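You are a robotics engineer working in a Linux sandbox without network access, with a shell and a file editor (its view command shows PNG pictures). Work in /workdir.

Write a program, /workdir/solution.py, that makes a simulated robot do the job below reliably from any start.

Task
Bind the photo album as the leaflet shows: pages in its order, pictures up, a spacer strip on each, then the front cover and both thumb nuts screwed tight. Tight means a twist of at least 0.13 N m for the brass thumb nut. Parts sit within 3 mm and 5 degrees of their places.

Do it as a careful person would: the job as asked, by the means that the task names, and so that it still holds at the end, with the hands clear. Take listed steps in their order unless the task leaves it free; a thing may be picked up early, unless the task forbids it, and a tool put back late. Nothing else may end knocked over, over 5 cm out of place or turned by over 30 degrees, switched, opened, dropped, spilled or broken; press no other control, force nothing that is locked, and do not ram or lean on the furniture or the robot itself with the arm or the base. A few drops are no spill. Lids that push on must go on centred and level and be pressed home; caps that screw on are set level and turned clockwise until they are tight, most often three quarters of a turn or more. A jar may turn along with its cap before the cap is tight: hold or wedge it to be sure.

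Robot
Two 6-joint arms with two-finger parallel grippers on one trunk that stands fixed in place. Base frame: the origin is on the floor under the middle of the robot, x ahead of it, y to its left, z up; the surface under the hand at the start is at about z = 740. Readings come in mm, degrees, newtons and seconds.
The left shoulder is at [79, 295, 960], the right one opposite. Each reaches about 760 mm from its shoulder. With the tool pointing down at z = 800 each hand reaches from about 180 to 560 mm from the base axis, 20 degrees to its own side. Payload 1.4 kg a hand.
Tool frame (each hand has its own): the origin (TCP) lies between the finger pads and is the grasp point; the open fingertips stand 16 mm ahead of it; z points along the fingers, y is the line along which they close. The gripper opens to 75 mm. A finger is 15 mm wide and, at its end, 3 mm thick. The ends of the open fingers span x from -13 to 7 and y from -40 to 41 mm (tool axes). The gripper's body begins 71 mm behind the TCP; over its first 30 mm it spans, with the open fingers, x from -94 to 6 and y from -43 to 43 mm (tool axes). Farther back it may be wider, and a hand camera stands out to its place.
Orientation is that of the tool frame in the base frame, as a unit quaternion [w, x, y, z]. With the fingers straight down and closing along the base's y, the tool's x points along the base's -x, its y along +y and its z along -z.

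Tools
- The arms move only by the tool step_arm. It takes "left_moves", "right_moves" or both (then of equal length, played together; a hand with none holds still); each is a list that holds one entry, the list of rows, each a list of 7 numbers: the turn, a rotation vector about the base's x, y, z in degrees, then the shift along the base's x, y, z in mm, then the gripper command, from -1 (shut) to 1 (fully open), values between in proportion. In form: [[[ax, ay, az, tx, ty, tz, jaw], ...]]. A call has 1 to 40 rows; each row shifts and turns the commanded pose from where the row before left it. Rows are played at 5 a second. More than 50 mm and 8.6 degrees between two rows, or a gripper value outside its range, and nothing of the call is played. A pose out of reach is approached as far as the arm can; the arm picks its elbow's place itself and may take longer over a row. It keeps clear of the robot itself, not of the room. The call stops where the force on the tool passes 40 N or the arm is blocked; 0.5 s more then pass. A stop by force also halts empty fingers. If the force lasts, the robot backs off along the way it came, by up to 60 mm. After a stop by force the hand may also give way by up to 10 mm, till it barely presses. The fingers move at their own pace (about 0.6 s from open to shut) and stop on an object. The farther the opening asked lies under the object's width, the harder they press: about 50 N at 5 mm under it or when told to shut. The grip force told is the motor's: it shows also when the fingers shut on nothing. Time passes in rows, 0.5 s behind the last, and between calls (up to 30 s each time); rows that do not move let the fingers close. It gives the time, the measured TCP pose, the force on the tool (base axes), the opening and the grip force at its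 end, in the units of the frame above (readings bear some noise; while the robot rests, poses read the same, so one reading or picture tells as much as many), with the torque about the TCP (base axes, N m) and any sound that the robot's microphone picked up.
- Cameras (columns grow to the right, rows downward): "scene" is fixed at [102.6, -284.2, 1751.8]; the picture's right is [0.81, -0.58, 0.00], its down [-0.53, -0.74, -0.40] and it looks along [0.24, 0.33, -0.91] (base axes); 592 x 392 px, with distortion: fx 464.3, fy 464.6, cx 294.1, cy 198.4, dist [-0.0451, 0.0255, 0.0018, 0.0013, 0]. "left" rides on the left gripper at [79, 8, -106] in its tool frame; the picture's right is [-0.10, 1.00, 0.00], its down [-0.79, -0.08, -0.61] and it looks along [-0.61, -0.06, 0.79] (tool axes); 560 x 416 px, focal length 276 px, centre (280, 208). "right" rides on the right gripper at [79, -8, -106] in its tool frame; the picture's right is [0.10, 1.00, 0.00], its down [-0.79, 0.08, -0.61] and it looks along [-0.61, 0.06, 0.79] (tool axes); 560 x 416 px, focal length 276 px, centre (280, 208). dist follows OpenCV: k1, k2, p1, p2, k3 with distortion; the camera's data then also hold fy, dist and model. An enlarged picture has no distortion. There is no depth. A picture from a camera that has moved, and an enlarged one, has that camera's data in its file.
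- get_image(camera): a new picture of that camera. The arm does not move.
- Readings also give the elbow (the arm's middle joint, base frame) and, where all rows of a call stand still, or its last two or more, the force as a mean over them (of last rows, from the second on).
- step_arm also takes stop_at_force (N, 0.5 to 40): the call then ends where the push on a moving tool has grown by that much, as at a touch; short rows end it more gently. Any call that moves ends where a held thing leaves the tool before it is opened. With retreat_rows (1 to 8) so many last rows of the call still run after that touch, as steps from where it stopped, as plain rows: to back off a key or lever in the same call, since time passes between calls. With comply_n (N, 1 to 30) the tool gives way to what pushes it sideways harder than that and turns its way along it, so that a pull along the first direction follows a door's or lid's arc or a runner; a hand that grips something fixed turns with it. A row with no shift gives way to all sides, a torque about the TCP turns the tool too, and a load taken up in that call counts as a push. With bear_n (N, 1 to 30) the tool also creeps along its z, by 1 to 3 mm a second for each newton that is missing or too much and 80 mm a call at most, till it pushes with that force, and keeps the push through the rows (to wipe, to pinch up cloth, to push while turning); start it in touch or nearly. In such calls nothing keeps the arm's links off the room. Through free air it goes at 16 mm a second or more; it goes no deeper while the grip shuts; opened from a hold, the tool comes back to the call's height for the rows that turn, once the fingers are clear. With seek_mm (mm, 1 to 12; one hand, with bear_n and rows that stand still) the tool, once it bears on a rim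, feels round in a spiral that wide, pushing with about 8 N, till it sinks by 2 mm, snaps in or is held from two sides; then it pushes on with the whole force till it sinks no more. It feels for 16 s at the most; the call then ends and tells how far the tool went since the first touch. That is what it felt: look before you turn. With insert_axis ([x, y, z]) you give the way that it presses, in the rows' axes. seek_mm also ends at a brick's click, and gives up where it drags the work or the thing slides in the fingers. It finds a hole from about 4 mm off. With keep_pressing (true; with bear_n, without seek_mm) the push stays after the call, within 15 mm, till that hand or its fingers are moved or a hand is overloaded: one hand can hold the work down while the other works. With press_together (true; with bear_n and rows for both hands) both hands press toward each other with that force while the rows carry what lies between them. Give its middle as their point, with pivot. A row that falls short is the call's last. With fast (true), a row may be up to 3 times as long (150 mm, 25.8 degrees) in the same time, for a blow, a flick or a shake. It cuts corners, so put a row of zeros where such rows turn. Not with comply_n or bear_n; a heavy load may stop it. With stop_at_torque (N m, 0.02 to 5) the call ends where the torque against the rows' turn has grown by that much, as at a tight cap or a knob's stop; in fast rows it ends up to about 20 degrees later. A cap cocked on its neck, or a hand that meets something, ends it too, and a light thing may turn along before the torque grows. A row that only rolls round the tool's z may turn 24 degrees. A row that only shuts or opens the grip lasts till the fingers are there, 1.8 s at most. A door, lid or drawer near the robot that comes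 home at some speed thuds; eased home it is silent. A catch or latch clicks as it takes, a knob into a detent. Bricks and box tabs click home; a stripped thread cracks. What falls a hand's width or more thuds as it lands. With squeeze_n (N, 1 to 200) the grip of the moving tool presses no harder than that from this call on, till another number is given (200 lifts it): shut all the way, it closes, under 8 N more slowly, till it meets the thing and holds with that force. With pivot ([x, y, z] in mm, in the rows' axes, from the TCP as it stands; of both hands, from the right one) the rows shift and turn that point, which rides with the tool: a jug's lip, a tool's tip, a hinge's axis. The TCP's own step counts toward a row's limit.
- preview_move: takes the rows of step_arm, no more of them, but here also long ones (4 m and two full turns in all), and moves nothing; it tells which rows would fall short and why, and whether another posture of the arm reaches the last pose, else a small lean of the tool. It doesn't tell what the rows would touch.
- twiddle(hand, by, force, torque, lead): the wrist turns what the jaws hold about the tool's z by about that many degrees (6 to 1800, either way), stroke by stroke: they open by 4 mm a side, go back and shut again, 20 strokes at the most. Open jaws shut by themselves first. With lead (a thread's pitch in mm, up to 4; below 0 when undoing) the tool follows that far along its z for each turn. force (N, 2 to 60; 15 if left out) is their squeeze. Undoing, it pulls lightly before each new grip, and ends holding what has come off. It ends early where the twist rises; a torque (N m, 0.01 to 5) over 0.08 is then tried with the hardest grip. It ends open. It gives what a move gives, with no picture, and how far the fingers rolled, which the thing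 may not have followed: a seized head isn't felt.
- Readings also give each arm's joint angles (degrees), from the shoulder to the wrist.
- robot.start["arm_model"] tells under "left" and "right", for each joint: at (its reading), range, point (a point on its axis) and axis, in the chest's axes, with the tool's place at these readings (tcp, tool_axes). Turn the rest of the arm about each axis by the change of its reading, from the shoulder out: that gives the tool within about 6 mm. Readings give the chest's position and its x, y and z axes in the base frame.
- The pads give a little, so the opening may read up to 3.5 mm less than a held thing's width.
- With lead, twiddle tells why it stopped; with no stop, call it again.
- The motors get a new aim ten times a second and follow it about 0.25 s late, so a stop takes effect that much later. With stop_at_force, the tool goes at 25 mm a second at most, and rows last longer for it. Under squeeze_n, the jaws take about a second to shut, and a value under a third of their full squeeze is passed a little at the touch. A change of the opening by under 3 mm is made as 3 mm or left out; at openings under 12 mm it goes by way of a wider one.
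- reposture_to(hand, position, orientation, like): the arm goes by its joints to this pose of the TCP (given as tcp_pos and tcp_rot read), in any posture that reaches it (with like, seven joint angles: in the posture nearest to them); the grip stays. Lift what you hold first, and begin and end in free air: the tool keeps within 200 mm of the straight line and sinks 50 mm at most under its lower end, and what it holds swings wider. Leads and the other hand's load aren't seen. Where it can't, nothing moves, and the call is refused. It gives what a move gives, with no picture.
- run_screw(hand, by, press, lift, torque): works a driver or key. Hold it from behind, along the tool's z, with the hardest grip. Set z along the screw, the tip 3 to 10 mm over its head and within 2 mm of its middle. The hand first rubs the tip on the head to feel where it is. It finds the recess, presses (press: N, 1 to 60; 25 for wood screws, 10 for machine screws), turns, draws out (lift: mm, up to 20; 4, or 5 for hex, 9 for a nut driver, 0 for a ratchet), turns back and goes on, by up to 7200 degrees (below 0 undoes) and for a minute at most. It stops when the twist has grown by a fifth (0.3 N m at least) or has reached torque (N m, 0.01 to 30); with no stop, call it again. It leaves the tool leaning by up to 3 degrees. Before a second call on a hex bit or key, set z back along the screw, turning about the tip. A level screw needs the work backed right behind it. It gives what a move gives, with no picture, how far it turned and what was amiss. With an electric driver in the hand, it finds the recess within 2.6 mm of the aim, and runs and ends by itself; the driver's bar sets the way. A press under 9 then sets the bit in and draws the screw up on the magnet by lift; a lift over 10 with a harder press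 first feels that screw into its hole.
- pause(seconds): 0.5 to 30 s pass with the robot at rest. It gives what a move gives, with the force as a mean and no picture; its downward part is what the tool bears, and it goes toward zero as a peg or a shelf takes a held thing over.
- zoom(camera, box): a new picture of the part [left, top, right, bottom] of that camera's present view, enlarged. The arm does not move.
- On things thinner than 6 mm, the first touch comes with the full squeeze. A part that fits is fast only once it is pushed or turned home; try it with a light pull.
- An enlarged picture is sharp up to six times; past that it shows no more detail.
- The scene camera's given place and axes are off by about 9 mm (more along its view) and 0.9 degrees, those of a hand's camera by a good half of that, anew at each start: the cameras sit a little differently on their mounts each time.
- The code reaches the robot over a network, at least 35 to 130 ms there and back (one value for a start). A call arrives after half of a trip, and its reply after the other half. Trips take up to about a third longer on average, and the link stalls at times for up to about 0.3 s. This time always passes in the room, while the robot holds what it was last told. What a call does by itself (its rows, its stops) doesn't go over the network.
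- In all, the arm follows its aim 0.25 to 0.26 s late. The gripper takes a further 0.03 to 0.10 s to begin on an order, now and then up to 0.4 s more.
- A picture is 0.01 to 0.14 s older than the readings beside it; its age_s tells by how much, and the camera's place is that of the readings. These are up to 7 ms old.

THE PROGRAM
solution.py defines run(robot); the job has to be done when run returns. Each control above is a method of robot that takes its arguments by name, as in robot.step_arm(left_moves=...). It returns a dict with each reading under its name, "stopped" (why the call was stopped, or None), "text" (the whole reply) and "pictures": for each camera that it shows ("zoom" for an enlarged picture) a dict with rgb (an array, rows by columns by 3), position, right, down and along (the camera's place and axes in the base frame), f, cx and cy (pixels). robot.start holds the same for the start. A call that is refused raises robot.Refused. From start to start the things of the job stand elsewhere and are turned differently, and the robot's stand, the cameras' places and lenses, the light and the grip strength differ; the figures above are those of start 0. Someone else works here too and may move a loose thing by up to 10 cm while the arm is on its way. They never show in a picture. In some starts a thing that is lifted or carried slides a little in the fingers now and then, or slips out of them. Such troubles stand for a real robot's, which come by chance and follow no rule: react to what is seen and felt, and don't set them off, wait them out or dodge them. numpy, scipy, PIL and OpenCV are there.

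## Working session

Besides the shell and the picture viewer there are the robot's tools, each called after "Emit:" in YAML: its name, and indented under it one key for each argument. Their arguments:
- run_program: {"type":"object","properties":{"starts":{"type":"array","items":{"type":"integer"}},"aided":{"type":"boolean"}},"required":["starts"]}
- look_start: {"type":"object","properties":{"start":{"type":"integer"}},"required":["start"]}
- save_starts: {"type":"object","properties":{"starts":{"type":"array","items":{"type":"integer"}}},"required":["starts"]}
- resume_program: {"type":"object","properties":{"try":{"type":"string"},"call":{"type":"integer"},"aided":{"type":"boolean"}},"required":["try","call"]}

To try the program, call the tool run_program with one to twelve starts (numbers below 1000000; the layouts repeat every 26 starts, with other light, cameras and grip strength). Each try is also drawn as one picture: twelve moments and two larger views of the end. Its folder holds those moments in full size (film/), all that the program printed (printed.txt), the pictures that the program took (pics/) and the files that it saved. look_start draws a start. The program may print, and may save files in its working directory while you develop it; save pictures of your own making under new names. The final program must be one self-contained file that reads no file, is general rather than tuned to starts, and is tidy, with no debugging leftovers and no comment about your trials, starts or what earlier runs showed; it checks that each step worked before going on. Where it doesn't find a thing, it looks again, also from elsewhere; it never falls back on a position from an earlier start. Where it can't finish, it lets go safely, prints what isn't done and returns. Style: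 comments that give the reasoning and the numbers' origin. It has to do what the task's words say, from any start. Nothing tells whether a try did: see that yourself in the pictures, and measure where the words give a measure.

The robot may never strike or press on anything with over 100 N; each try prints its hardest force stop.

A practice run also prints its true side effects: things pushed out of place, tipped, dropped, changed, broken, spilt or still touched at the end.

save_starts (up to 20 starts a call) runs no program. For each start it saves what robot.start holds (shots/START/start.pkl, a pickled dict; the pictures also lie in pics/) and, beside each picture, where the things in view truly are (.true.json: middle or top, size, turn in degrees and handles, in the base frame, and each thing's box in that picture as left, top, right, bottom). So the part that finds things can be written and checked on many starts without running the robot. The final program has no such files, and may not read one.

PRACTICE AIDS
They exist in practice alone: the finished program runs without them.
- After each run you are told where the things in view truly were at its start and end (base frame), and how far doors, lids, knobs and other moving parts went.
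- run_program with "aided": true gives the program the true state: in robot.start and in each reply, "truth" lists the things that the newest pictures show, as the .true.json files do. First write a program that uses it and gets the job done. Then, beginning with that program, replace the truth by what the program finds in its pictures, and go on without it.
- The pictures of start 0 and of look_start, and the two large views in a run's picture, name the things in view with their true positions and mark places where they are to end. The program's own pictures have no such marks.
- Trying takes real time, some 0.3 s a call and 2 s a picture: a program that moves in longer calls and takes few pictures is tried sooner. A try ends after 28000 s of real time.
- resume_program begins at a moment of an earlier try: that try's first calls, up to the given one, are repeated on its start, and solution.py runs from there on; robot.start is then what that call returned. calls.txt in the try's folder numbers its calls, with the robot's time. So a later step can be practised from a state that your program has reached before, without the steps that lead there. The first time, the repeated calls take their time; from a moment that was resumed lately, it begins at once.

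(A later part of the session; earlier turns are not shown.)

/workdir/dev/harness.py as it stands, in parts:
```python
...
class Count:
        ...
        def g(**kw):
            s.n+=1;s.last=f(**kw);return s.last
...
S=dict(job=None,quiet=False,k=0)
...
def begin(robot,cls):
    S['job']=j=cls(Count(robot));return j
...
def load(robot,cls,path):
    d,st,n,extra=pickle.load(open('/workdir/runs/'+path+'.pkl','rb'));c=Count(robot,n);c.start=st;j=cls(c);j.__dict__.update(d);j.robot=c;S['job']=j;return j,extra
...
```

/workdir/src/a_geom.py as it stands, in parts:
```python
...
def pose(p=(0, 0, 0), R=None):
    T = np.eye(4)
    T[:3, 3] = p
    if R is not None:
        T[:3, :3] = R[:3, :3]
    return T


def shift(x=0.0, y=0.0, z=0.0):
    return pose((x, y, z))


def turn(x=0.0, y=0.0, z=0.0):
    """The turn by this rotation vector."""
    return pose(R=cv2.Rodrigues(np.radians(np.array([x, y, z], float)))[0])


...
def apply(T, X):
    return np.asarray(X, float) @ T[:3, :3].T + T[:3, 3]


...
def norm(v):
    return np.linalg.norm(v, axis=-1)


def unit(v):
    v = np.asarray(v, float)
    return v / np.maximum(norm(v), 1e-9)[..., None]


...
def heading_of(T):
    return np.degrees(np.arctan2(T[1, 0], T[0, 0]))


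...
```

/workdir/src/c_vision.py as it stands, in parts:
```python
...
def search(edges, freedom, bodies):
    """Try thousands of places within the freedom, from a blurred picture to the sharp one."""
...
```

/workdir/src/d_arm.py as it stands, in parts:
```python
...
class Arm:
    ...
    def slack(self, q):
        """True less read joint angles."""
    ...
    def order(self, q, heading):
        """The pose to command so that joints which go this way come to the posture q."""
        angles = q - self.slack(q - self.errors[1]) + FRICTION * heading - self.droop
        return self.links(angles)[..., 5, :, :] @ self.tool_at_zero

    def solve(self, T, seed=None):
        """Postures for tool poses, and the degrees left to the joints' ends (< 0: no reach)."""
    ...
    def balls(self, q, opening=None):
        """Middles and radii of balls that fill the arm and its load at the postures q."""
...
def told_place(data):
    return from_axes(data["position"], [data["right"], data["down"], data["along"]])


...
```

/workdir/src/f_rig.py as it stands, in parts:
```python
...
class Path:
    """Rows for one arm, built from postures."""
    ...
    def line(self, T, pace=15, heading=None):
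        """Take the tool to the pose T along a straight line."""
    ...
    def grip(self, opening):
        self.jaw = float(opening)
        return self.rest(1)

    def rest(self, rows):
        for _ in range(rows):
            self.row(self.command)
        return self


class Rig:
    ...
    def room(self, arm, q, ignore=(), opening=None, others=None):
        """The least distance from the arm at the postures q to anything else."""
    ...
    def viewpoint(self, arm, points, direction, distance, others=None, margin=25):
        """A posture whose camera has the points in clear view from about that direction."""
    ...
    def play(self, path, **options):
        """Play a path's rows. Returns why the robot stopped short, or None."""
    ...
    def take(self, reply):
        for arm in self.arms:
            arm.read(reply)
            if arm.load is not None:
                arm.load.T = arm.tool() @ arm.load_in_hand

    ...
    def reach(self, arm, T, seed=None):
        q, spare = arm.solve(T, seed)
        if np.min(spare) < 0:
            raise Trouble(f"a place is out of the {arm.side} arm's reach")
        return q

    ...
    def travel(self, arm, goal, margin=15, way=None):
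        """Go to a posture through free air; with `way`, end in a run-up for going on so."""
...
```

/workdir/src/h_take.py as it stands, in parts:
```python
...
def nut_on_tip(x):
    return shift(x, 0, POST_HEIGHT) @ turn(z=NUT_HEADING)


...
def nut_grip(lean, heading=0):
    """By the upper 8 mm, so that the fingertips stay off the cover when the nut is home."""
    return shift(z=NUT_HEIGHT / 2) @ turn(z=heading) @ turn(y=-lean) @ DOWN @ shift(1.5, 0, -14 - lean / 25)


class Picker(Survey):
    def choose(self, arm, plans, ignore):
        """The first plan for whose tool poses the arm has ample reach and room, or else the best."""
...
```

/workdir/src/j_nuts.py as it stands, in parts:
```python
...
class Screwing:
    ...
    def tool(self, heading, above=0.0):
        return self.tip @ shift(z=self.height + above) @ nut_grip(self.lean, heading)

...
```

```bash
cd /workdir; dev/L 034_start44 | head -60; head -c 3000 runs/034_start44/printed.txt; ls runs/034_start44
```

```text
leaflet [194.39 -9.81 747.5] 10.4 ['pink', 'yellow', 'green', 'orange', 'purple']
['pink', 'yellow', 'green', 'orange', 'purple']
== 0 the pink page 50
slope 27
opening pink page 4.0
watch [.98 .97] [-.05 63.95 785.] .03
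 seen [.91 .92 .69] 2 seen [.82 .88 .75] 1.0 miss [-.42 .02 -.87 -.15 .27 .02]
 seen [.81 .9 .69] 1.0 down [-.66 -.12 -2.97 -.66 .61 -2.71] [1.25 1.77] [-.4 .7 2.1]
pink page seated 0 [.46 .55 .65 -.17 -.03 .38] .86
== 1 its spacer strip 68
opening spacer strip 19.5
watch [.95 .96 .97] [-.19 64.2 785.] .07
 seen [.85 .91 .97 .89] 2 seen [.82 .88 .96 .89] 1.0 miss [.5 -.04 1.52 -.26 -.07 -.2]
 seen [.9 .82 .87 .93] 1.0 down [-.85 -.08 -5.35 -.85 -.4 -5.05] [-.08 -.4] [-.3 1.1 .2]
spacer strip seated 0 [-.15 -.46 -.52 -.02 .04 -.14] .85
== 2 the yellow page 90
slope 21
opening yellow page 4.0
watch [.97 .88 .8] [.02 63.5 785.] .29
 seen [.88 .75 .89 .6] 2 seen [.83 .7 .82 .65] 1.0 miss [-1.22 -.12 -.63 -.14 .32 .15]
 seen [.84 .74 .91 .64] 1.0 miss [1.01 -.23 .41 -.26 -.54 -.08]
 seen [.83 .74 .84 .58] 1.0 miss [.78 -.11 -.55 -.25 .25 -.09]
 seen [.81 .74 .86 .42] 1.0 down [-.66 -.14 -6.78 -.66 .08 -6.47] [2.3 2.39] [-.2 1.9 1.5]
yellow page seated 0 [-.54 1.25 .01 -.24 .1 -.01] .88
== 3 its spacer strip 112
opening spacer strip 19.5
watch [.85 .9 .93] [-.11 63.51 785.] .37
 seen [.52 .75 .65 .79] 2 seen [.59 .54 .66 .87] 5 seen [.55 .6 .6 .8] 6Traceback (most recent call last):
 File "/workdir/dev/harness.py", line 44, in run
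 with contextlib.redirect_stdout(o):f(robot)
 ~^^^^^^^
 File "solution.py", line 4, in run
 def run(robot): full(robot)
 ~~~~^^^^^^^
 File "/workdir/dev/harness.py", line 62, in full
 print('==',k,steps[k][0],j.robot.n);steps[k][1]();snap(j,str(k+1),k=k+1,order=order)
 ~~~~~~~~~~~^^
 File "/workdir/src/j_nuts.py", line 162, in fit_spacer
 self.fit_loose(self.spacers, make_spacer, self.take_spacer, self.lay_spacer)
 ~~~~~~~~~~~~~~^^^^^^^^^^^^^^^^^^^^^^^^^^^^^^^^^^^^^^^^^^^^^^^^^^^^^^^^^^^^^^
 File "/workdir/src/j_nuts.py", line 146, in fit_loose
 step(part)
 ~~~~^^^^^^
 File "/workdir/src/i_stack.py", line 137, in lay_spacer
 view = self.thread(arm, on_tips(0), (0, -.9, 1), 4, 1)
 File "/workdir/src/i_stack.py", line 83, in thread
 self.see_load(arm, view, 2)
 ~~~~~~~~~~~~~^^^^^^^^^^^^^^
 File "/workdir/src/i_stack.py", line 61, in see_load
 raise Trouble(f"the {part.name} is not to be seen in the hand")
lib.Trouble: the spacer strip is not to be seen in the hand
FAILED Trouble('the spacer strip is not to be seen in the hand')
0.pkl
1.pkl
2.pkl
3.pkl
calls.txt
film
film.png
fits.txt
log.txt
o
pics
printed.txt
rec.pkl
solution.py
```

```bash
cd /workdir; grep -n SNAP runs/034_start44/log.txt; awk '$1>45' runs/034_start44/fits.txt | head -30 | sed -E 's/ +/ /g' | cut -c1-200; sed -n 48,80p runs/034_start44/calls.txt
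```

```text
10:SNAP 0 50
18:SNAP 1 68
25:SNAP 2 90
35:SNAP 3 112
46 36 ['board', 'back cover'] [0.97 0. ] [-0.09 -0.01 0.54 0.32 0.1 0.05]
46 37 ['orange page'] [0.84] [-0. 0.09 -0.07 -1.34 -0.02 0.01]
46 38 ['pink page'] [0.87] [ 0.14 0.2 -0. -1.41 -0.02 -0.02]
46 39 ['green page'] [0.92] [ 0.35 0.08 -0.02 -1.45 0. -0.02]
46 40 ['yellow page'] [0.78] [-0.35 0.16 -0.01 -1.21 0.03 0.18]
46 41 ['purple page'] [0.81] [ 0.08 -0. -0.02 -1.23 0.04 0.07]
46 42 ['front cover'] [0.91] [-0.37 -0.14 0.01 1.45 -0.01 -0.26]
49 43 ['board', 'back cover'] [0. 0.] [0. 0. 0. 0. 0. 0.]
49 44 ['board', 'back cover'] [0. 0.] [0. 0. 0. 0. 0. 0.]
49 45 ['leaflet'] [0.96] [-2.72 -1.14 0.48 0.54 -0.36 0.78]
52 46 ['board', 'back cover'] [0.96 0.65] [ 0.39 0.39 -0.37 0. 0.09 -0.27]
52 47 ['pink page'] [0.82] [-0.27 -0.02 -0.01 0.24 -0.01 -0.05]
58 48 ['board', 'back cover'] [0.96 0.95] [3.39 3.5 1.3 0.03 0.01 1.27]
59 49 ['board', 'back cover'] [0.98 0.97] [-0.05 -0.05 0. 0. 0. 0.03] [ 0.08 0.17 -0. -0.04 0.01 0. ]
61 50 ['pink page', 'board', 'back cover'] [0.91 0.92 0.69] [ 4.34 5.94 -0.49 0.12 0.58 1.19] [ 0.03 0.02 0. 0. 0. -0. ] [-0.01 -0.01 0.03 -0. -0. -0. ]
63 51 ['pink page', 'board', 'back cover'] [0.82 0.88 0.75] [ 0.32 -0.23 -0.11 -0.12 -0.02 -0.04] [-0.21 -0. 0. 0. 0. 0. ] [ 0.09 0.07 0.1 -0. -0.01 -0. ]
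65 52 ['pink page', 'board', 'back cover'] [0.81 0.9 0.69] [ 0.14 0.55 1.2 0.18 -0.08 0.09] [-0.05 -0.15 0. 0. 0. 0.01] [-0.02 0.04 0.04 -0. 0.01 -0. ]
68 53 ['pink page'] [0.86] [ 0.46 0.55 0.65 -0.17 -0.03 0.38]
70 54 ['board', 'back cover'] [0.88 0. ] [ 3.05 1.8 -1.75 -0.16 -0.12 1.43]
71 55 ['spacer strip'] [0.9] [ 0.34 0.09 -0.21 0.01 0.15 -0.01]
77 56 ['board', 'back cover'] [0.9 0.89] [ 7.97 4.05 1.12 -0.22 0.09 1.4 ]
78 57 ['board', 'back cover', 'pink page'] [0.95 0.96 0.97] [0.09 0.38 0. 0. 0. 0.02] [ 0.33 -0.02 -0.1 -0.01 0.03 0. ] [ 0.57 0.33 0.87 -0.11 0.05 0.06]
81 58 ['spacer strip'] [0.85] [ 0.93 0.32 -1.37 0.02 -0.26 -0.08]
81 59 ['spacer strip', 'board', 'back cover', 'pink page'] [0.92 0.91 0.97 0.89] [ 4.11 4.67 1.95 -0.47 0.25 1.22] [ 4.11 4.67 1.95 -0.47 0.25 1.22] [ 0.04 -0.06 0. 0. 0. 0.04] [-0.03 -0.15 0.04 0.01 
84 60 ['spacer strip'] [0.82] [ 0.04 -0.1 0.01 0. 0.19 0.02]
84 61 ['spacer strip', 'board', 'back cover', 'pink page'] [0.96 0.88 0.96 0.89] [-0.3 -0.04 0.26 -0.15 -0.21 -0.1 ] [-0.3 -0.04 0.26 -0.15 -0.21 -0.1 ] [ 0.06 -0.04 0. 0. 0. 0.1 ] [ 0.01 -0.12 0.04 -
87 62 ['spacer strip'] [0.9] [ 0.23 -0.04 -0.27 0. -0.14 -0.07]
87 63 ['spacer strip', 'board', 'back cover', 'pink page'] [0.95 0.82 0.87 0.93] [-0.27 -0.14 0.23 -0.37 -0.04 0.05] [-0.27 -0.14 0.23 -0.37 -0.04 0.05] [ 0.04 -0.02 0. 0. 0. 0.06] [ 0.05 -0.13 -0.05 
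90 64 ['spacer strip'] [0.85] [-0.15 -0.46 -0.52 -0.02 0.04 -0.14]
92 65 ['board', 'back cover'] [0.92 0.86] [ 9.03 -0.76 -1.4 -0.06 -0.22 1.16]
48 78.8 s step_arm
49 79.0 s get_image
50 84.3 s zoom
51 92.2 s step_arm
52 92.5 s get_image
53 96.1 s step_arm
54 99.1 s step_arm
55 101.8 s step_arm
56 105.5 s step_arm
57 107.1 s step_arm
58 107.3 s get_image
59 107.9 s zoom
60 117.6 s step_arm
61 117.9 s zoom
62 121.8 s step_arm
63 122.0 s zoom
64 126.2 s step_arm
65 126.5 s zoom
66 137.3 s step_arm
67 140.3 s step_arm
68 140.6 s zoom
69 147.4 s step_arm
70 147.8 s get_image
71 148.3 s zoom
72 151.3 s step_arm
73 154.7 s step_arm
74 156.2 s step_arm
75 160.3 s step_arm
76 161.8 s step_arm
77 162.0 s get_image
78 163.0 s zoom
79 168.3 s step_arm
80 168.7 s zoom
```

```bash
cd /workdir; for s in 31 32; do echo "### $s"; dev/L 034_start$s | awk '/^== 12/{f=1} f' | head -24; grep SNAP runs/034_start$s/log.txt | tail -1; done; echo "### 36"; dev/L 034_start36 | awk '/^== 11/{f=1} f' | grep -v stroke | head -40
```

```text
### 31
== 12 the nearer thumb nut 433
 grip miss [1.4 -.66 2.86]
 grip miss [-1.54 .69 -1.16]
 grip miss [1.67 -.83 1.35]
 grip miss [-.35 .1 -.64]
opening thumb nut 21.1
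watch [.92 .75 .9] [.47 64.9 785.] -.18
 seen [.91 .79 .79 .79] 2 seen [.91 .82 .83 .77] 1.0 miss [1.34 4.08 16.26 -.37 -.99 -.4]
 seen [.91 .83 .82 .82] 1.0 miss [2.92 2.49 20.08 -.73 -1.27 -.55]
 seen [.91 .82 .79 .8] 1.0 miss [1.33 3.66 15.17 -.41 -.66 -.49]
 seen [.91 .84 .78 .78] 1.0 miss [3.13 2.81 13.41 -.85 -1.03 -.54]
 seen [.91 .83 .85 .79] 1.0 miss [1.35 4.2 12.52 -.39 -.72 -.2]
 seen [.89 .82 .82 .8] 1.0 miss [.43 3.01 13.3 -.72 -.29 -.35]
 seen [.91 .84 .76 .78] 1.0 miss [7.24 3.76 11.69 -.54 -1.52 -.53]
 seen [.91 .81 .82 .78] 1.0 miss [1.63 4.55 8.12 -.51 -.59 -.12]
 seen [.91 .82 .81 .78] 1.0 miss [-.88 2.76 11.43 -.93 .17 -.29]
 seen [.91 .84 .77 .76] 1.0 miss [7.95 4.52 9.31 -.38 -1.21 -.26]
 seen [.89 .82 .8 .8] 1.0 miss [2.9 3.1 8.33 -.78 -.62 -.03]
 seen [.89 .8 .79 .78] 1.0 miss [1.91 3.51 9.48 -.52 -.55 -.27]
 seen [.91 .83 .8 .8] 1.0 miss [4.93 2.45 10.7 -.87 -.34 -.25]
 seen [.88 .81 .84 .79] 1.0 miss [.7 2.95 8.08 -.78 -.42 -.45]
 seen [.9 .8 .91 .77] 1.0 miss [-5.22 5.17 4.65 -.28 .47 -.11]
 seen [.91 .81 .86 .8] 1.0 miss [-.69 3.86 12.48 -.58 .19 -.22]
 seen [.9 .78 .85 .75] 1.0 miss [-.9 5.29 3.56 -.5 .29 -.11]
SNAP 12 433
### 32
== 12 the nearer thumb nut 500
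 grip miss [.26 -.17 3.18]
 grip miss [-.94 -.03 -.35]
opening thumb nut 20.7
watch [.7 .14 .36] [.35 64.38 785.] -.31
 seen [.91 .38 .23 .26] 2 seen [.83 .33 .25 .24] 1.0 miss [2.46 .48 14.44 -.51 -.67 -.43]
 seen [.9 .3 .19 .23] 1.0 miss [-2.59 4.8 5.47 -.59 -1.04 -.55]
 seen [.89 .39 .2 .16] 1.0 miss [2.19 4.4 18.24 .06 -1.22 -.22]
 seen [.91 .33 .17 .24] 1.0 miss [-.04 2.13 11.06 -.59 -.61 -.71]
 seen [.91 .35 .23 .27] 1.0 miss [2.68 3.68 12.7 -1.15 -1.45 -.58]
 seen [.91 .36 .18 .29] 1.0 miss [2.38 5.13 16.11 -.8 -1.38 -.23]
 seen [.89 .36 .23 .34] 1.0 miss [3.5 4.95 18.77 -.82 -1.36 -.76]
 seen [.89 .39 .27 .24] 1.0 miss [7.76 3.36 18.67 -1.04 -.6 -.43]
 seen [.9 .34 .5 .17] 1.0 miss [2.73 1.76 3.71 -1.01 .03 .45]
 seen [.91 .35 .58 .2] 1.0 miss [3.7 4.28 5.66 .08 .17 .69]
 seen [.91 .41 .46 .22] 1.0 miss [4.14 1.32 7.31 -.65 -.9 .35]
 seen [.9 .39 .34 .22] 1.0 miss [.18 2.45 6.32 -.11 -.25 .16]
 seen [.89 .41 .43 .21] 1.0 miss [2.48 2.25 7.65 -.34 -.69 -.06]
 seen [.91 .43 .45 .23] 1.0 miss [2.51 1.51 7.21 -.39 -.82 -.34]
 seen [.9 .41 .21 .23] 1.0 miss [.92 2.71 6. -.31 -.62 -.11]
 seen [.91 .43 .44 .23] 1.0 miss [1.21 2.22 10.28 -.58 -.39 -.26]
 seen [.85 .43 .39 .22] 1.0 miss [-5.14 3.02 5.86 -.51 .74 -.1]
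 seen [.9 .42 .22 .3] 1.0 miss [-3.98 4.44 6.54 -.24 .68 .2]
 seen [.9 .46 .16 .3] 1.0 miss [-1.99 3.14 5.25 -.47 .22 -.13]
SNAP 12 500
### 36
== 11 the farther thumb nut 396
 grip miss [-.69 -.22 3.43]
 grip miss [-1.1 . -1.87]
 grip miss [2.11 -1.34 1.1]
 grip miss [-1.4 .44 -1.18]
opening thumb nut 20.8
watch [.92 .62 .93] [.46 63.25 785.] .2
 seen [.88 .88 .74 .91] 2 seen [.91 .88 .82 .86] 1.0 miss [-2.42 1.71 -1.28 -.05 -.05 .04]
 seen [.89 .89 .8 .85] 1.0 miss [1.45 -.78 1.64 -.39 -.12 -.03]
 seen [.8 .89 .79 .9] 1.0 miss [1.16 .82 1.05 . -1.2 -.14]
 seen [.85 .89 .85 .88] 1.0 miss [-1.59 -1.05 -2.28 .21 -.65 .29]
 seen [.91 .9 .85 .91] 1.0 miss [-.92 -.36 -2.39 .24 -.4 .23]
 seen [.87 .89 .8 .84] 1.0 miss [.44 -.02 1.4 -.16 -.43 -.24]
 seen [.42 .82 .78 .8] 1.0 seen [.91 .9 .84 .86] 3.0 down [1.4 -.62 -.51] [.16] [-2.3 1.4 1.3]
 seen [.28 .88 .46 .68] 1.0 seen [.91 .9 .82 .7] 3.0 down [-.9 .29 -2.11] [-.2] [-5.8 2.6 -1.8]
 seen [.91 .92 .87 .8] 1.0 down [-.8 .51 -2.67] [.05] [-3.7 1.1 1.8]
Looking again, as the thumb nut is not on its post.
Looking again, as the thumb nut is no longer where it was.
Looking again, as the thumb nut is no longer where it was.
Looking again, as the thumb nut is no longer where it was.
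Looking again, as the thumb nut is no longer where it was.
Looking again, as the thumb nut is no longer where it was.
Traceback (most recent call last):
 File "/workdir/dev/harness.py", line 44, in run
 with contextlib.redirect_stdout(o):f(robot)
 ~^^^^^^^
 File "solution.py", line 4, in run
 def run(robot): full(robot)
 ~~~~^^^^^^^
 File "/workdir/dev/harness.py", line 62, in full
 print('==',k,steps[k][0],j.robot.n);steps[k][1]();snap(j,str(k+1),k=k+1,order=order)
 ~~~~~~~~~~~^^
 File "/workdir/src/j_nuts.py", line 165, in fit_nut
 self.fit_loose(self.nuts, make_nut, partial(self.take_nut, x=x), partial(self.set_nut, x=x))
 ~~~~~~~~~~~~~~^^^^^^^^^^^^^^^^^^^^^^^^^^^^^^^^^^^^^^^^^^^^^^^^^^^^^^^^^^^^^^^^^^^^^^^^^^^^^^
 File "/workdir/src/j_nuts.py", line 153, in fit_loose
 raise Trouble(f"the {part.name} gets lost again and again")
lib.Trouble: the thumb nut gets lost again and again
```

```bash
cd /workdir; ls runs/034_start31/film; ls runs/034_start31/o | awk -F_ '$1>445 && $1<462' | tr '\n' ' '; cat mont.py; dev/L 034_start31 | tail -12
```

```text
00_0s.png
01_39s.png
02_89s.png
03_142s.png
04_204s.png
05_344s.png
06_485s.png
07_753s.png
08_885s.png
09_1047s.png
10_1301s.png
11_1479s.png
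0449_194a.jpg 0450_195a.jpg 0450_195b.jpg 0453_196a.jpg 0453_197a.jpg 0453_197b.jpg 0456_198a.jpg 0456_199a.jpg 0456_199b.jpg 0459_200a.jpg 0459_201a.jpg 0459_201b.jpg import sys
from PIL import Image, ImageDraw
# usage: mont.py out cols scale files...
out,cols,sc=sys.argv[1],int(sys.argv[2]),float(sys.argv[3])
ims=[Image.open(f).convert('RGB') for f in sys.argv[4:]]
ims=[i.resize((int(i.width*sc),int(i.height*sc)),Image.LANCZOS) for i in ims]
w=max(i.width for i in ims);h=max(i.height for i in ims)
rows=(len(ims)+cols-1)//cols
M=Image.new('RGB',(w*cols,h*rows))
for k,(i,f) in enumerate(zip(ims,sys.argv[4:])):
    ImageDraw.Draw(i).text((2,2),f.split('/')[-1],fill=(0,255,0))
    M.paste(i,(k%cols*w,k//cols*h))
M.save(out)
 File "/workdir/src/j_nuts.py", line 165, in fit_nut
 self.fit_loose(self.nuts, make_nut, partial(self.take_nut, x=x), partial(self.set_nut, x=x))
 ~~~~~~~~~~~~~~^^^^^^^^^^^^^^^^^^^^^^^^^^^^^^^^^^^^^^^^^^^^^^^^^^^^^^^^^^^^^^^^^^^^^^^^^^^^^^
 File "/workdir/src/j_nuts.py", line 146, in fit_loose
 step(part)
 ~~~~^^^^^^
 File "/workdir/src/j_nuts.py", line 102, in set_nut
 self.thread(arm, nut_on_tip(x), (.3, -1, .7), LEAD_IN, 1)
 ~~~~~~~~~~~^^^^^^^^^^^^^^^^^^^^^^^^^^^^^^^^^^^^^^^^^^^^^^^^
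 File "/workdir/src/i_stack.py", line 109, in thread
 raise Trouble(f"the {part.name} does not go onto the posts")
lib.Trouble: the thumb nut does not go onto the posts
```

View /workdir/runs/034_start31/film.png

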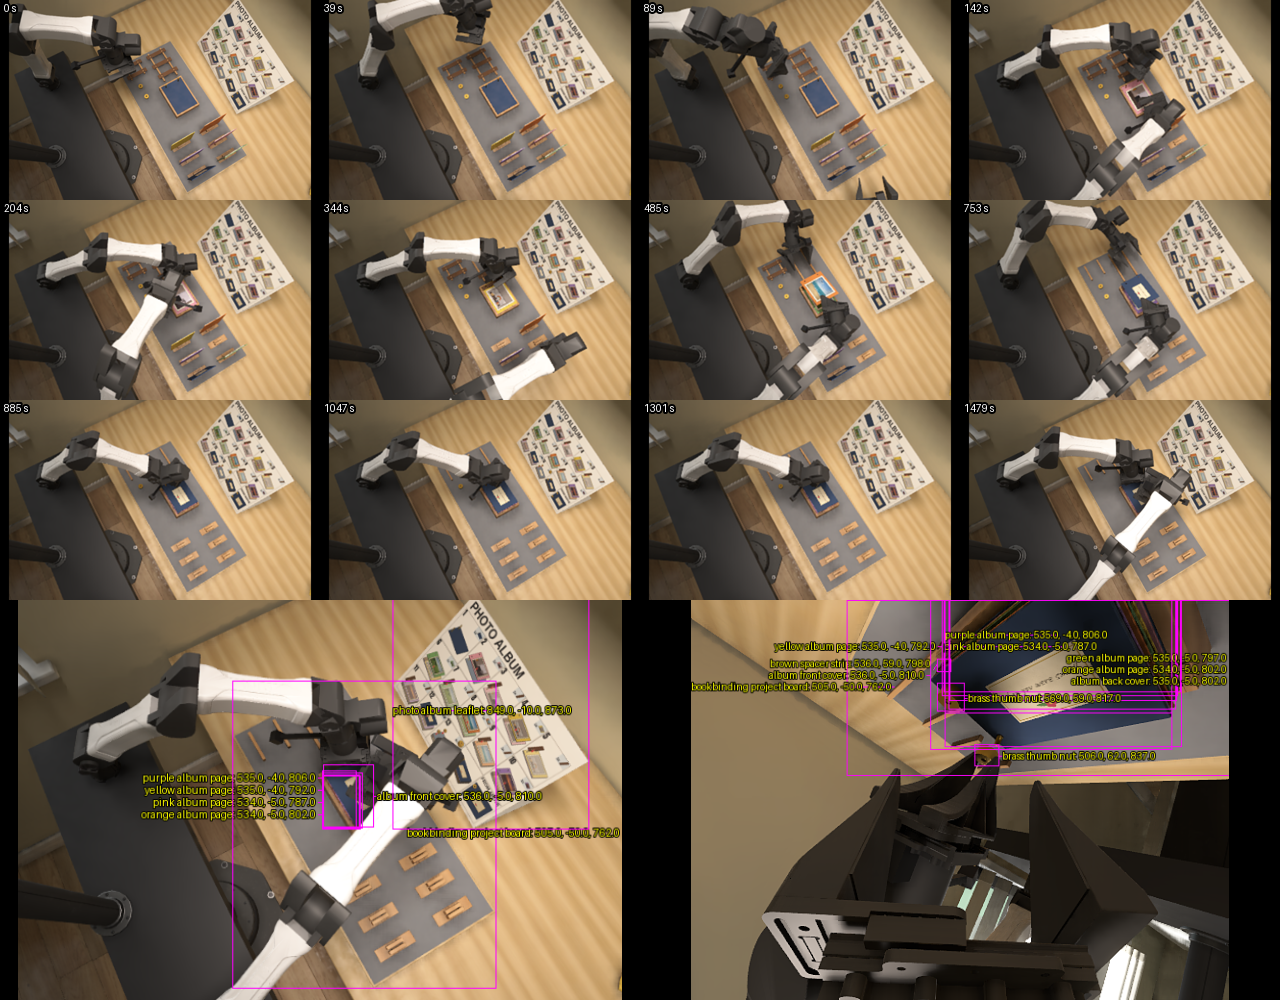

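```bash
cd /workdir; ls runs/034_start31/pics | tail -5; ls runs/034_start31/pics | grep -e '^44[0-9]' -e '^45[0-6]' | tr '\n' ' '; cat > solution.py <<'E'
import sys; sys.path.insert(0,'/workdir/dev')
from harness import *
@guarded
def run(robot):
    j,x=load(robot,Binder,'034_start31/12');L,R=j.arms
    j.take(robot.start)
    for a in j.arms:a.command,a.aim,a.heading,a.droop,a.jaw=a.reading,a.posture,np.zeros(6),np.zeros(6),75.
    j0,_=load(robot,Binder,'034_start31/0');S['job']=j
    rng=np.random.default_rng(1);out=[]
    up=shift(z=60)
    T=j.album.T@nut_on_tip(-POST_X)@nut_grip(14)
    work=[j.reach(L,shift(z=h)@T) for h in(-4,22)]
    qs=[j.viewpoint(R,SPINE,d,200,work,25) for d in((.3,-1,.7),(0,-.9,1),(.6,-1,.7),(0,-1,.5))]
    j.scene=j0.scene
    for q in qs:
        try:j.travel(R,j.reach(R,up@R.tool(q),q))
        except Trouble as e:print(e);continue
        print('right',q,'room',j.room(L,work,j.scene,22,[q]))
        for k in range(7):
            A=up@shift(y=140,z=20)@T;way=np.array([0,-140,-20.])*1.7+rng.normal(0,30,3)*(k>0)
            qa=L.solve(A)[0];cmd=L.order(qa,0);g=gap(cmd,L.command);rows=[[*g[3:],*g[:3],-.4]];Q=[qa]
            for t in np.linspace(0,1,40)[1:]:
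                qa=L.solve(pose(t*way)@A,qa)[0];c=L.order(qa,0);g=gap(c,cmd);cmd=c;rows.append([*g[3:],*g[:3],-.4]);Q.append(qa)
            r=robot.preview_move(left_moves=[np.array(rows).tolist()])
            X,a=L.balls(np.array(Q),22);Y,b=R.balls(R.posture);D=norm(X[:,:,None]-Y)-a[:,None]-b
            print(k,r['text'][:330]);print('   ',D.min((1,2))[14:].round().astype(int))
            out.append((R.posture,Q,r['text']))
    pickle.dump(out,open('out.pkl','wb'))
E
```

```text
600_zoom.png
602_zoom.json
602_zoom.png
603_zoom.json
603_zoom.png
```

Emit:
run_program:
  starts: [31]
  aided: true

```text
start 31: the program ran to its end; ended at 16 s after 24 calls; force stops 0; side effects: none; picture: runs/038_start31/film.png
truly, at the start (base frame, mm): pink album page middle [580.0, -266.0, 826.0], turned 90.0 degrees; brown spacer strip middle [555.0, 250.0, 760.0], turned -90.0 degrees; yellow album page middle [430.0, -196.0, 826.0], turned 90.0 degrees; brown spacer strip middle [555.0, 190.0, 760.0], turned -90.0 degrees; green album page middle [580.0, -336.0, 826.0], turned 90.0 degrees; brown spacer strip middle [555.0, 130.0, 760.0], turned -90.0 degrees; orange album page middle [580.0, -196.0, 826.0], turned 90.0 degrees; brown spacer strip middle [420.0, 255.0, 760.0], turned -90.0 degrees; purple album page middle [430.0, -266.0, 826.0], turned 90.0 degrees; brown spacer strip middle [420.0, 200.0, 760.0], turned -90.0 degrees; album front cover middle [430.0, -340.0, 826.0], turned -50.0 degrees; brass thumb nut middle [405.0, 135.0, 752.0], turned 90.0 degrees; brass thumb nut middle [405.0, 75.0, 752.0], turned 90.0 degrees; album back cover middle [535.0, -5.0, 802.0], turned -90.0 degrees; bookbinding project board middle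 [505.0, -50.0, 762.0], turned -90.0 degrees
truly, at the end (base frame, mm): pink album page middle [580.0, -266.0, 826.0], turned 90.0 degrees; brown spacer strip middle [555.0, 250.0, 760.0], turned -90.0 degrees; yellow album page middle [430.0, -196.0, 826.0], turned 90.0 degrees; brown spacer strip middle [555.0, 190.0, 760.0], turned -90.0 degrees; green album page middle [580.0, -336.0, 826.0], turned 90.0 degrees; brown spacer strip middle [555.0, 130.0, 760.0], turned -90.0 degrees; orange album page middle [580.0, -196.0, 826.0], turned 90.0 degrees; brown spacer strip middle [420.0, 255.0, 760.0], turned -90.0 degrees; purple album page middle [430.0, -266.0, 826.0], turned 90.0 degrees; brown spacer strip middle [420.0, 200.0, 760.0], turned -90.0 degrees; album front cover middle [430.0, -340.0, 826.0], turned -50.0 degrees; brass thumb nut middle [405.0, 135.0, 752.0], turned 90.0 degrees; brass thumb nut middle [405.0, 75.0, 752.0], turned 90.0 degrees; album back cover middle [535.0, -5.0, 802.0], turned -90.0 degrees; bookbinding project board middle [505.0, -50.0, 762.0], turned -90.0 degrees; photo album leaflet middle [849.0, -10.0, 873.0], turned -96.0 degrees
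```

```bash
cd /workdir; cut -c1-330 runs/038_start31/log.txt | sed -E 's/ +/ /g' | head -48
```

```text
right [ 17.38 36.02 85.44 26.38 41.22 -88.71] room [37.04 35.18]
0 left hand would fall short: row 32, 33, 34, 35, 36, 37, 38, 39, 40 (row 32: the arm would meet the other arm; short by 4.0 mm and 0.0 degrees; no clear posture reaches the last pose from here; it does with the tool turned by [-13.0, 6.0, 3.0] degrees about the base axes)
 [ 83 78 72 67 62 56 51 46 42 37 33 30 26 24 22 18 12 7 -1 1 6 2 0 -6 -4 -11]
1 left hand would fall short: row 33, 34, 35, 36, 37, 38, 39, 40 (row 33: the arm would meet the other arm; short by 5.0 mm and 0.0 degrees; no clear posture reaches the last pose from here; it does with the tool turned by [-13.0, 6.0, -4.0] degrees about the base axes)
 [ 98 94 90 86 82 78 74 71 67 64 60 55 50 44 39 34 29 24 18 13 7 2 -3 -9 -13 -18]
2 left hand would fall short: row 33, 34, 35, 36, 37, 38, 39, 40 (row 33: the arm would meet the other arm; short by 4.0 mm and 0.0 degrees; no clear posture reaches the last pose from here; it does with the tool turned by [-6.0, -14.0, 1.0] degrees about the base axes)
 [ 92 87 82 77 72 68 63 59 55 51 47 43 40 38 33 28 23 17 12 7 3 -1 -4 -7 -16 -6]
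3 left hand would fall short: row 31, 32, 33, 34, 35, 36, 37, 38, 39, 40 (row 31: the arm would meet the other arm; short by 21.0 mm and 5.0 degrees; no clear posture reaches the last pose from here; it does with the tool turned by [-13.0, 6.0, 4.0] degrees about the base axes)
 [ 83 77 71 66 60 54 49 44 38 33 29 24 20 17 13 17 16 17 15 13 11 4 2 2 -6 -12]
4 left hand would fall short: row 30, 31, 32, 33, 34, 35, 36, 37, 38, 39, 40 (row 30: the arm would meet the other arm; short by 6.0 mm and 0.0 degrees; no clear posture reaches the last pose from here; it does with the tool turned by [-14.0, -5.0, 0.0] degrees about the base axes)
 [ 85 80 75 70 66 61 57 53 49 42 36 30 24 18 11 5 -1 -8 -13 -15 -18 -14 -18 -18 -19 -20]
5 left hand would fall short: row 31, 32, 33, 34, 35, 36, 37, 38, 39, 40 (row 31: the arm would meet the other arm; short by 13.0 mm and 3.0 degrees; no clear posture reaches the last pose from here; it does with the tool turned by [-13.0, 6.0, 4.0] degrees about the base axes)
 [ 81 75 69 64 58 52 47 42 36 31 27 23 19 16 14 17 16 18 16 17 12 13 4 -4 -10 -13]
6 left hand would fall short: row 30, 31, 32, 33, 34, 35, 36, 37, 38, 39, 40 (row 30: the arm would meet the other arm; short by 9.0 mm and 0.0 degrees; no clear posture reaches the last pose from here; it does with the tool turned by [-14.0, -5.0, 1.0] degrees about the base axes)
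 [ 85 79 74 69 64 60 56 52 48 44 38 32 26 19 13 7 1 -5 -10 -13 -13 -17 -19 -17 -20 -23]
a place is out of the right arm's reach
right [ 14.85 56.68 58.43 49.18 26.16 -101.1 ] room [42.81 42.26]
0 left hand would fall short: row 32, 33, 34, 35, 36, 37, 38, 39, 40 (row 32: the arm would meet the other arm; short by 3.0 mm and 0.0 degrees; no clear posture reaches the last pose from here; it does with the tool turned by [-13.0, 6.0, 3.0] degrees about the base axes)
 [ 83 78 73 68 64 59 55 51 47 43 39 36 33 28 23 18 12 7 -6 -13 5 4 6 -2 -5 -5]
1 every row is in reach
 [ 85 78 72 65 57 50 43 36 29 22 16 11 5 -1 -6 -8 -9 -9 -16 -22 -24 -23 -17 -16 -19 -1]
2 left hand would fall short: row 34, 35, 36, 37, 38, 39, 40 (row 34: the arm would meet the other arm; short by 8.0 mm and 0.0 degrees; no clear posture reaches the last pose from here; it does with the tool turned by [-14.0, 6.0, 1.0] degrees about the base axes)
 [ 88 83 79 75 70 66 63 59 55 51 48 44 39 33 28 22 16 11 6 1 -4 -11 -14 -3 1 -1]
3 left hand would fall short: row 25, 26, 27, 28, 29, 30, 31, 32, 33, 34 (row 25: the arm would meet the other arm; short by 18.0 mm and 2.0 degrees; another posture of the arm reaches the last pose)
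 [60 54 47 40 33 27 26 38 34 40 38 32 29 26 17 8 2 -1 -1 2 7 12 19 27 35 43]
4 every row is in reach
 [81 75 70 65 59 54 48 42 38 48 45 43 48 43 42 43 37 33 30 27 20 14 9 6 5 5]
5 left hand would fall short: row 28, 29, 30, 31, 32, 33, 34, 35, 36, 37, 38, 39, 40 (row 28: the arm would meet the other arm; short by 6.0 mm and 0.0 degrees; another posture of the arm reaches the last pose)
 [ 73 68 63 58 54 49 46 40 33 26 19 13 7 1 -13 -8 1 2 -5 -6 -17 -21 -19 -16 -10 -2]
6 left hand would fall short: row 27, 28, 29, 30, 31, 32, 33, 34, 35, 36, 37, 38, 39, 40 (row 27: the arm would meet the other arm; short by 4.0 mm and 0.0 degrees; another posture of the arm reaches the last pose)
 [ 70 65 59 54 49 45 41 37 32 26 19 13 7 2 -5 -12 7 6 -3 -5 -9 -12 -13 -11 -6 0]
right [ 22.34 27.9 105.31 31.2 53.81 -110.31] room [60. 59.05]
0 left hand would fall short: row 39, 40 (row 39: the arm would meet the other arm; short by 16.0 mm and 2.0 degrees; no clear posture reaches the last pose from here; it does with the tool turned by [-13.0, 6.0, 3.0] degrees about the base axes)
 [107 101 96 91 86 81 76 71 66 61 56 51 46 41 36 30 25 20 13 4 9 6 -2 -12 -18 -21]
1 left hand would fall short: row 39, 40 (row 39: the arm would meet the other arm; short by 13.0 mm and 2.0 degrees; no clear posture reaches the last pose from here; it does with the tool turned by [-13.0, 6.0, 3.0] degrees about the base axes)
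 [108 103 98 93 88 83 79 73 68 63 58 52 46 41 36 30 25 21 15 7 1 5 -2 -11 -15 -18]
2 every row is in reach
 [118 113 109 105 100 96 92 88 84 79 75 71 67 63 58 54 49 42 33 27 24 27 21 14 9 6]
3 every row is in reach
 [109 104 99 95 90 85 80 75 70 65 61 55 50 45 40 34 29 25 20 15 9 4 -1 -7 -12 -16]
4 left hand would fall short: row 34, 35, 36, 37, 38, 39, 40 (row 34: the arm would meet the other arm; short by 6.0 mm and 1.0 degrees; no clear posture reaches the last pose from here; it does with the tool turned by [-13.0, 6.0, 6.0] degrees about the base axes)
 [101 96 90 84 79 73 68 62 59 47 41 33 30 30 20 14 10 8 6 -1 -7 -14 -21 -28 -32 -32]
5 left hand would fall short: row 34, 35, 36, 37, 38, 39, 40 (row 34: the arm would meet the other arm; short by 21.0 mm and 3.0 degrees; no clear posture reaches the last pose from here; it does with the tool turned by [-26.0, 12.0, 10.0] degrees about the base axes)
 [ 95 89 83 78 72 66 60 54 49 43 36 30 24 19 10 0 9 1 -12 -19 -23 -26 -32 -38 -45 -49]
6 left hand would fall short: row 40 (row 40: the arm would meet the other arm; short by 29.0 mm and 7.0 degrees; no clear posture reaches the last pose from here; it does with the tool turned by [-13.0, 6.0, 3.0] degrees about the base axes)
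 [111 106 101 96 91 86 81 76 70 65 60 54 48 43 37 32 26 21 17 12 6 1 -8 5 -8 -16]
```

```bash
cd /workdir; cat > /tmp/a.py <<'E'
import sys,json,glob,re; sys.path.insert(0,'/workdir/dev')
from harness import *
class R: start=None; Refused=Exception
for st in (31,32,28,36,41,55):
    j,x=load(R,Binder,f'034_start{st}/11');arm=j.left
    nut=j.nuts[-1];nut.T = nut.T @ turn(z=-heading_of(nut.T))
    for x in (POST_X,-POST_X):
        heading, lean = j.choose(arm, {
            (heading, lean): [shift(z=z) @ T @ nut_grip(lean) for z in (0, 35)
                              for T in (nut.T @ turn(z=heading), j.album.T @ nut_on_tip(x))]
            for lean in LEANS for heading in (-30, 0, -60, 30, -90, 60, 90)}, [nut, j.album])
        print(st,x,heading,lean,[arm.solve(shift(z=z)@j.album.T@nut_on_tip(x)@nut_grip(lean))[0].round() for z in (5,22,34)])
j,x=load(R,Binder,'034_start31/12');L,Rr=j.arms
raw=[Arm(j.robot.start,s) for s in('left','right')]
for qr,Q,t in pickle.load(open('/workdir/runs/038_start31/out.pkl','rb')):
    m=re.search(r'row (\d+)',t)
    if m:
        k=int(m[1])-1;q=Q[k]
        X,a=L.balls(q,22);Y,b=Rr.balls(qr,75);D=cdist(X,Y)-a[:,None]-b
        X,a=raw[0].balls(q-L.slack(q),22);Y,b=raw[1].balls(qr-Rr.slack(qr),75);E=cdist(X,Y)-a[:,None]-b
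        print(round(D.min()),round(E.min()),q.round(),end=' | ')
E
python /tmp/a.py
```

```text
31 33.2 -30 20 [array([23., 63., 39., 58., 88., -4.]), array([23., 64., 34., 63., 88., -4.]), array([23., 65., 29., 67., 88., -4.])]
31 -33.2 -30 14 [array([27., 51., 61., 54., 89., -1.]), array([27., 51., 58., 58., 89., -1.]), array([27., 50., 56., 60., 89., -1.])]
32 33.2 -30 20 [array([20., 53., 57., 51., 86., -9.]), array([20., 52., 53., 55., 86., -9.]), array([20., 52., 51., 58., 86., -9.])]
32 -33.2 -30 14 [array([23., 43., 73., 50., 88., -7.]), array([23., 42., 71., 53., 88., -7.]), array([23., 42., 69., 56., 88., -7.])]
28 33.2 -30 20 [array([19., 56., 52., 52., 86., -9.]), array([19., 56., 48., 56., 86., -9.]), array([19., 56., 46., 59., 86., -9.])]
28 -33.2 -30 14 [array([22., 46., 70., 50., 88., -6.]), array([22., 45., 68., 54., 88., -6.]), array([22., 45., 66., 56., 88., -6.])]
36 33.2 -30 20 [array([20., 57., 52., 52., 87., -9.]), array([20., 56., 48., 56., 87., -9.]), array([20., 56., 46., 59., 87., -9.])]
36 -33.2 -30 14 [array([23., 46., 70., 50., 88., -6.]), array([23., 45., 68., 54., 88., -6.]), array([23., 45., 66., 56., 88., -6.])]
41 33.2 -30 14 [array([ 17.,  49.,  66.,  52.,  87., -13.]), array([ 17.,  48.,  64.,  55.,  87., -13.]), array([ 17.,  48.,  61.,  58.,  87., -13.])]
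41 -33.2 -30 14 [array([ 20.,  34.,  91.,  41.,  87., -10.]), array([ 20.,  33.,  89.,  45.,  87., -10.]), array([ 20.,  32.,  87.,  47.,  87., -10.])]
55 33.2 -30 14 [array([ 19.,  40.,  82.,  45.,  87., -11.]), array([ 19.,  39.,  80.,  48.,  87., -11.]), array([ 19.,  38.,  78.,  50.,  87., -11.])]
55 -33.2 -30 14 [array([ 22.,  27., 103.,  37.,  88.,  -8.]), array([ 22.,  25., 101.,  40.,  88.,  -8.]), array([22., 24., 99., 43., 88., -8.])]
7 5 [31. 64. 26. 76. 90.  3.] | 18 19 [32. 47. 55. 65. 90.  4.] | 12 13 [31. 55. 41. 70. 90.  3.] | 16 19 [30. 70. 22. 88. 90.  2.] | 5 5 [31. 53. 48. 65. 90.  3.] | 16 19 [30. 71. 22. 83. 90.  2.] | 7 8 [32. 53. 45. 68. 90.  4.] | 7 10 [31. 64. 26. 76. 90.  3.] | 1 4 [32. 60. 32. 74. 91.  4.] | 38 44 [27. 79. 22. 90. 89. -1.] | 1 5 [33. 62. 27. 77. 91.  5.] | 7 10 [30. 61. 33. 72. 90.  2.] | -18 -10 [35. 80. 22. 90. 91.  7.] | -15 -9 [35. 81. 22. 90. 91.  7.] | -1 -1 [33. 85. 22. 90. 91.  5.] | -19 -11 [35. 80. 22. 90. 91.  7.] | -16 -8 [35. 80. 22. 90. 91.  7.] | 
```

```bash
cd /workdir; cat > /tmp/a.py <<'E'
import sys,json,glob,re; sys.path.insert(0,'/workdir/dev')
from harness import *
class R: start=None; Refused=Exception
for st in (31,32):
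    j,x=load(R,Binder,f'034_start{st}/12')
    raw=[Arm(j.robot.start,s) for s in('left','right')]
    fs=sorted(glob.glob(f'/workdir/runs/034_start{st}/pics/*.json'))[-8:];Q={}
    for f in fs:
        d=json.load(open(f));T=told_place(d);k=0 if T[0,2]>0 and abs(T[1,2])<.6 else 1
        seed=[25,50,60,55,88,0] if k==0 else [17,36,85,26,41,-88]
        q,s=raw[k].solve(T@inv(raw[k].told_mount),np.array(seed,float));Q[k]=q
        print(f[-14:],k,T[:3,3],q,s)
        if len(Q)==2:
            X,a=raw[0].balls(Q[0],22);Y,b=raw[1].balls(Q[1],75);E=cdist(X,Y)-a[:,None]-b
            i,m=np.unravel_index(E.argmin(),E.shape)
            print('    ',E.min(),apply(inv(raw[0].tool(Q[0])),X[i]),apply(inv(raw[1].tool(Q[1])),Y[m]))
E
python /tmp/a.py; sed -n 450,462p runs/034_start31/calls.txt
```

```text
/593_zoom.json 1 [ 630.6 -139.   958. ] [  19.83   61.74   29.81   74.01   46.33 -107.41] 7.809593395317808
/594_zoom.json 0 [414.6 119.1 933.2] [26.84 53.17 55.96 55.52 85.52  2.2 ] 32.47575381723194
     19.91673824814616 [-83. -33. -73.] [-17.  -40.5  -8. ]
/596_zoom.json 1 [ 630.5 -139.   958. ] [  19.82   61.74   29.81   74.05   46.3  -107.42] 7.807265430982827
     19.825785568590042 [-83. -33. -73.] [-17.  -40.5  -8. ]
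/597_zoom.json 0 [410.3 120.9 936.8] [26.87 52.72 56.38 56.76 85.8   2.39] 31.243014554879046
     23.92569636676029 [-83. -33. -73.] [-17.  -40.5  -8. ]
/599_zoom.json 1 [ 630.6 -138.8  958.1] [  19.83   61.74   29.8    74.01   46.28 -107.42] 7.799233534720791
     23.951338890176125 [-83. -33. -73.] [-17.  -40.5  -8. ]
/600_zoom.json 0 [415.7 116.7 942.9] [27.05 53.58 52.98 58.04 85.58  2.29] 29.959528514036293
     15.995564796859036 [-83. -33. -73.] [-26.  -41.5 -23. ]
/602_zoom.json 1 [ 630.5 -139.   957.9] [  19.84   61.8    29.7    74.12   46.37 -107.42] 7.7039556943557415
     15.859713947967563 [-83. -33. -73.] [-26.  -41.5 -23. ]
/603_zoom.json 0 [413.2 119.3 936.1] [26.89 53.17 55.47 56.56 85.25  2.09] 31.44411701311804
     20.814321604093955 [-83. -33. -73.] [-17.  -40.5  -8. ]
/656_zoom.json 1 [ 579.9 -119.4  977.6] [ 26.13  51.12  45.17  60.17  55.28 -82.78] 23.170357932120652
/657_zoom.json 0 [410.2 172.3 942.1] [23.49 43.43 70.67 49.33 85.93 -9.15] 38.665441972255145
     28.41888981218313 [-83. -33. -73.] [-17.  -40.5  -8. ]
/659_zoom.json 1 [ 579.9 -119.4  977.6] [ 26.13  51.12  45.17  60.16  55.27 -82.77] 23.171432527397762
     28.421991869780264 [-83. -33. -73.] [-17.  -40.5  -8. ]
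/660_zoom.json 0 [404.4 176.  935.2] [23.3  43.38 72.86 48.92 85.28 -9.42] 39.08486693951981
     37.59304722052094 [-83. -33. -73.] [-10.  -39.5   4. ]
/662_zoom.json 1 [ 579.9 -119.3  977.6] [ 26.14  51.13  45.15  60.17  55.27 -82.76] 23.145223489359736
     37.54396181078069 [-83. -33. -73.] [-10.  -39.5   4. ]
/663_zoom.json 0 [410.7 173.  941.4] [23.39 43.41 70.85 49.04 86.07 -9.18] 38.96236973686306
     28.393056506241038 [-83. -33. -73.] [-17.  -40.5  -8. ]
/665_zoom.json 1 [ 579.9 -119.3  977.6] [ 26.14  51.13  45.15  60.17  55.27 -82.76] 23.147972977337098
     28.39179225622989 [-83. -33. -73.] [-17.  -40.5  -8. ]
/666_zoom.json 0 [403.1 176.2 933. ] [23.32 43.28 73.58 48.43 85.12 -9.43] 39.568586131580645
     36.58533066404944 [-83. -33. -73.] [-10.   39.5   4. ]
450 1345.4 s zoom
451 1351.8 s step_arm
452 1352.1 s zoom
453 1352.4 s zoom
454 1354.5 s step_arm
455 1354.7 s zoom
456 1355.1 s zoom
457 1357.3 s step_arm
458 1357.6 s zoom
459 1358.0 s zoom
460 1361.9 s step_arm
461 1362.2 s zoom
462 1362.5 s zoom
```

```bash
cd /workdir; cat > solution.py <<'E'
import sys,re; sys.path.insert(0,'/workdir/dev')
from harness import *
@guarded
def run(robot):
    j=begin(robot,Binder);L,R=j.arms
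    up=shift(-110,0,120)
    ql=np.array([26.84,53.17,55.96,55.52,85.52,2.2]);qr=np.array([19.83,61.74,29.81,74.01,46.33,-107.41])
    j.do(Path(R).to(j.reach(R,up@R.tool(qr),qr)).rest(3))
    T=up@L.tool(ql)
    j.do(Path(L).to(j.reach(L,shift(y=60,z=40)@T,ql)).grip(22).rest(3))
    def dist(q):
        X,a=L.balls(q,22);Y,b=R.balls(R.posture,75);return (cdist(X,Y)-a[:,None]-b).min()
    for G in (shift(z=40),shift(z=-30),shift(z=40),shift(y=60,z=40)):
        j.play(Path(L).line(G@T,6).rest(2));print(j.robot.last['text'][:420].split('\ntime')[0]);print(gap(L.reading,L.command),dist(L.posture))
    rng=np.random.default_rng(0);out=[];mid=apply(R.tool(),(-25,0,-40))
    for k in range(70):
        d=unit(rng.normal(0,1,3)+(-.5,1.2,.3));B=pose(mid,turn(*rng.normal(0,15,2),rng.normal(0,50))@T)@shift(25,0,40)
        Q,s=L.solve(np.array([pose(d*t)@B for t in np.linspace(220,60,40)]),ql)
        if s.min()<3 or dist(Q[0])<50:continue
        cmd=L.command;rows=[]
        for q in Q:
            c=L.order(q,0);g=gap(c,cmd);cmd=c;rows.append([*g[3:],*g[:3],-.4])
        t=robot.preview_move(left_moves=[np.array(rows).tolist()])['text'];m=re.search(r'\(row (\d+): ([^;]*)',t)
        if m and 'other arm' in m[2] and int(m[1])>1:print(round(dist(Q[int(m[1])-1])),end=' ');out.append((R.posture,Q[int(m[1])-1]))
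    pickle.dump(out,open('out.pkl','wb'))
E
```

```text
(no output)
```

Emit:
run_program:
  starts: [31]
  aided: true

```text
start 31: the program ran to its end; ended at 31 s after 25 calls; force stops 0; side effects: none; picture: runs/039_start31/film.png
truly, at the start (base frame, mm): pink album page middle [580.0, -266.0, 826.0], turned 90.0 degrees; brown spacer strip middle [555.0, 250.0, 760.0], turned -90.0 degrees; yellow album page middle [430.0, -196.0, 826.0], turned 90.0 degrees; brown spacer strip middle [555.0, 190.0, 760.0], turned -90.0 degrees; green album page middle [580.0, -336.0, 826.0], turned 90.0 degrees; brown spacer strip middle [555.0, 130.0, 760.0], turned -90.0 degrees; orange album page middle [580.0, -196.0, 826.0], turned 90.0 degrees; brown spacer strip middle [420.0, 255.0, 760.0], turned -90.0 degrees; purple album page middle [430.0, -266.0, 826.0], turned 90.0 degrees; brown spacer strip middle [420.0, 200.0, 760.0], turned -90.0 degrees; album front cover middle [430.0, -340.0, 826.0], turned -50.0 degrees; brass thumb nut middle [405.0, 135.0, 752.0], turned 90.0 degrees; brass thumb nut middle [405.0, 75.0, 752.0], turned 90.0 degrees; album back cover middle [535.0, -5.0, 802.0], turned -90.0 degrees; bookbinding project board middle [505.0, -50.0, 762.0], turned -90.0 degrees
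truly, at the end (base frame, mm): pink album page middle [580.0, -266.0, 826.0], turned 90.0 degrees; brown spacer strip middle [555.0, 250.0, 760.0], turned -90.0 degrees; yellow album page middle [430.0, -196.0, 826.0], turned 90.0 degrees; brown spacer strip middle [555.0, 190.0, 760.0], turned -90.0 degrees; green album page middle [580.0, -336.0, 826.0], turned 90.0 degrees; brown spacer strip middle [555.0, 130.0, 760.0], turned -90.0 degrees; orange album page middle [580.0, -196.0, 826.0], turned 90.0 degrees; brown spacer strip middle [420.0, 255.0, 760.0], turned -90.0 degrees; purple album page middle [430.0, -266.0, 826.0], turned 90.0 degrees; brown spacer strip middle [420.0, 200.0, 760.0], turned -90.0 degrees; album front cover middle [430.0, -340.0, 826.0], turned -50.0 degrees; brass thumb nut middle [405.0, 135.0, 752.0], turned 90.0 degrees; brass thumb nut middle [405.0, 75.0, 752.0], turned 90.0 degrees; album back cover middle [535.0, -5.0, 802.0], turned -90.0 degrees; bookbinding project board middle [505.0, -50.0, 762.0], turned -90.0 degrees; photo album leaflet middle [849.0, -10.0, 873.0], turned -96.0 degrees
```

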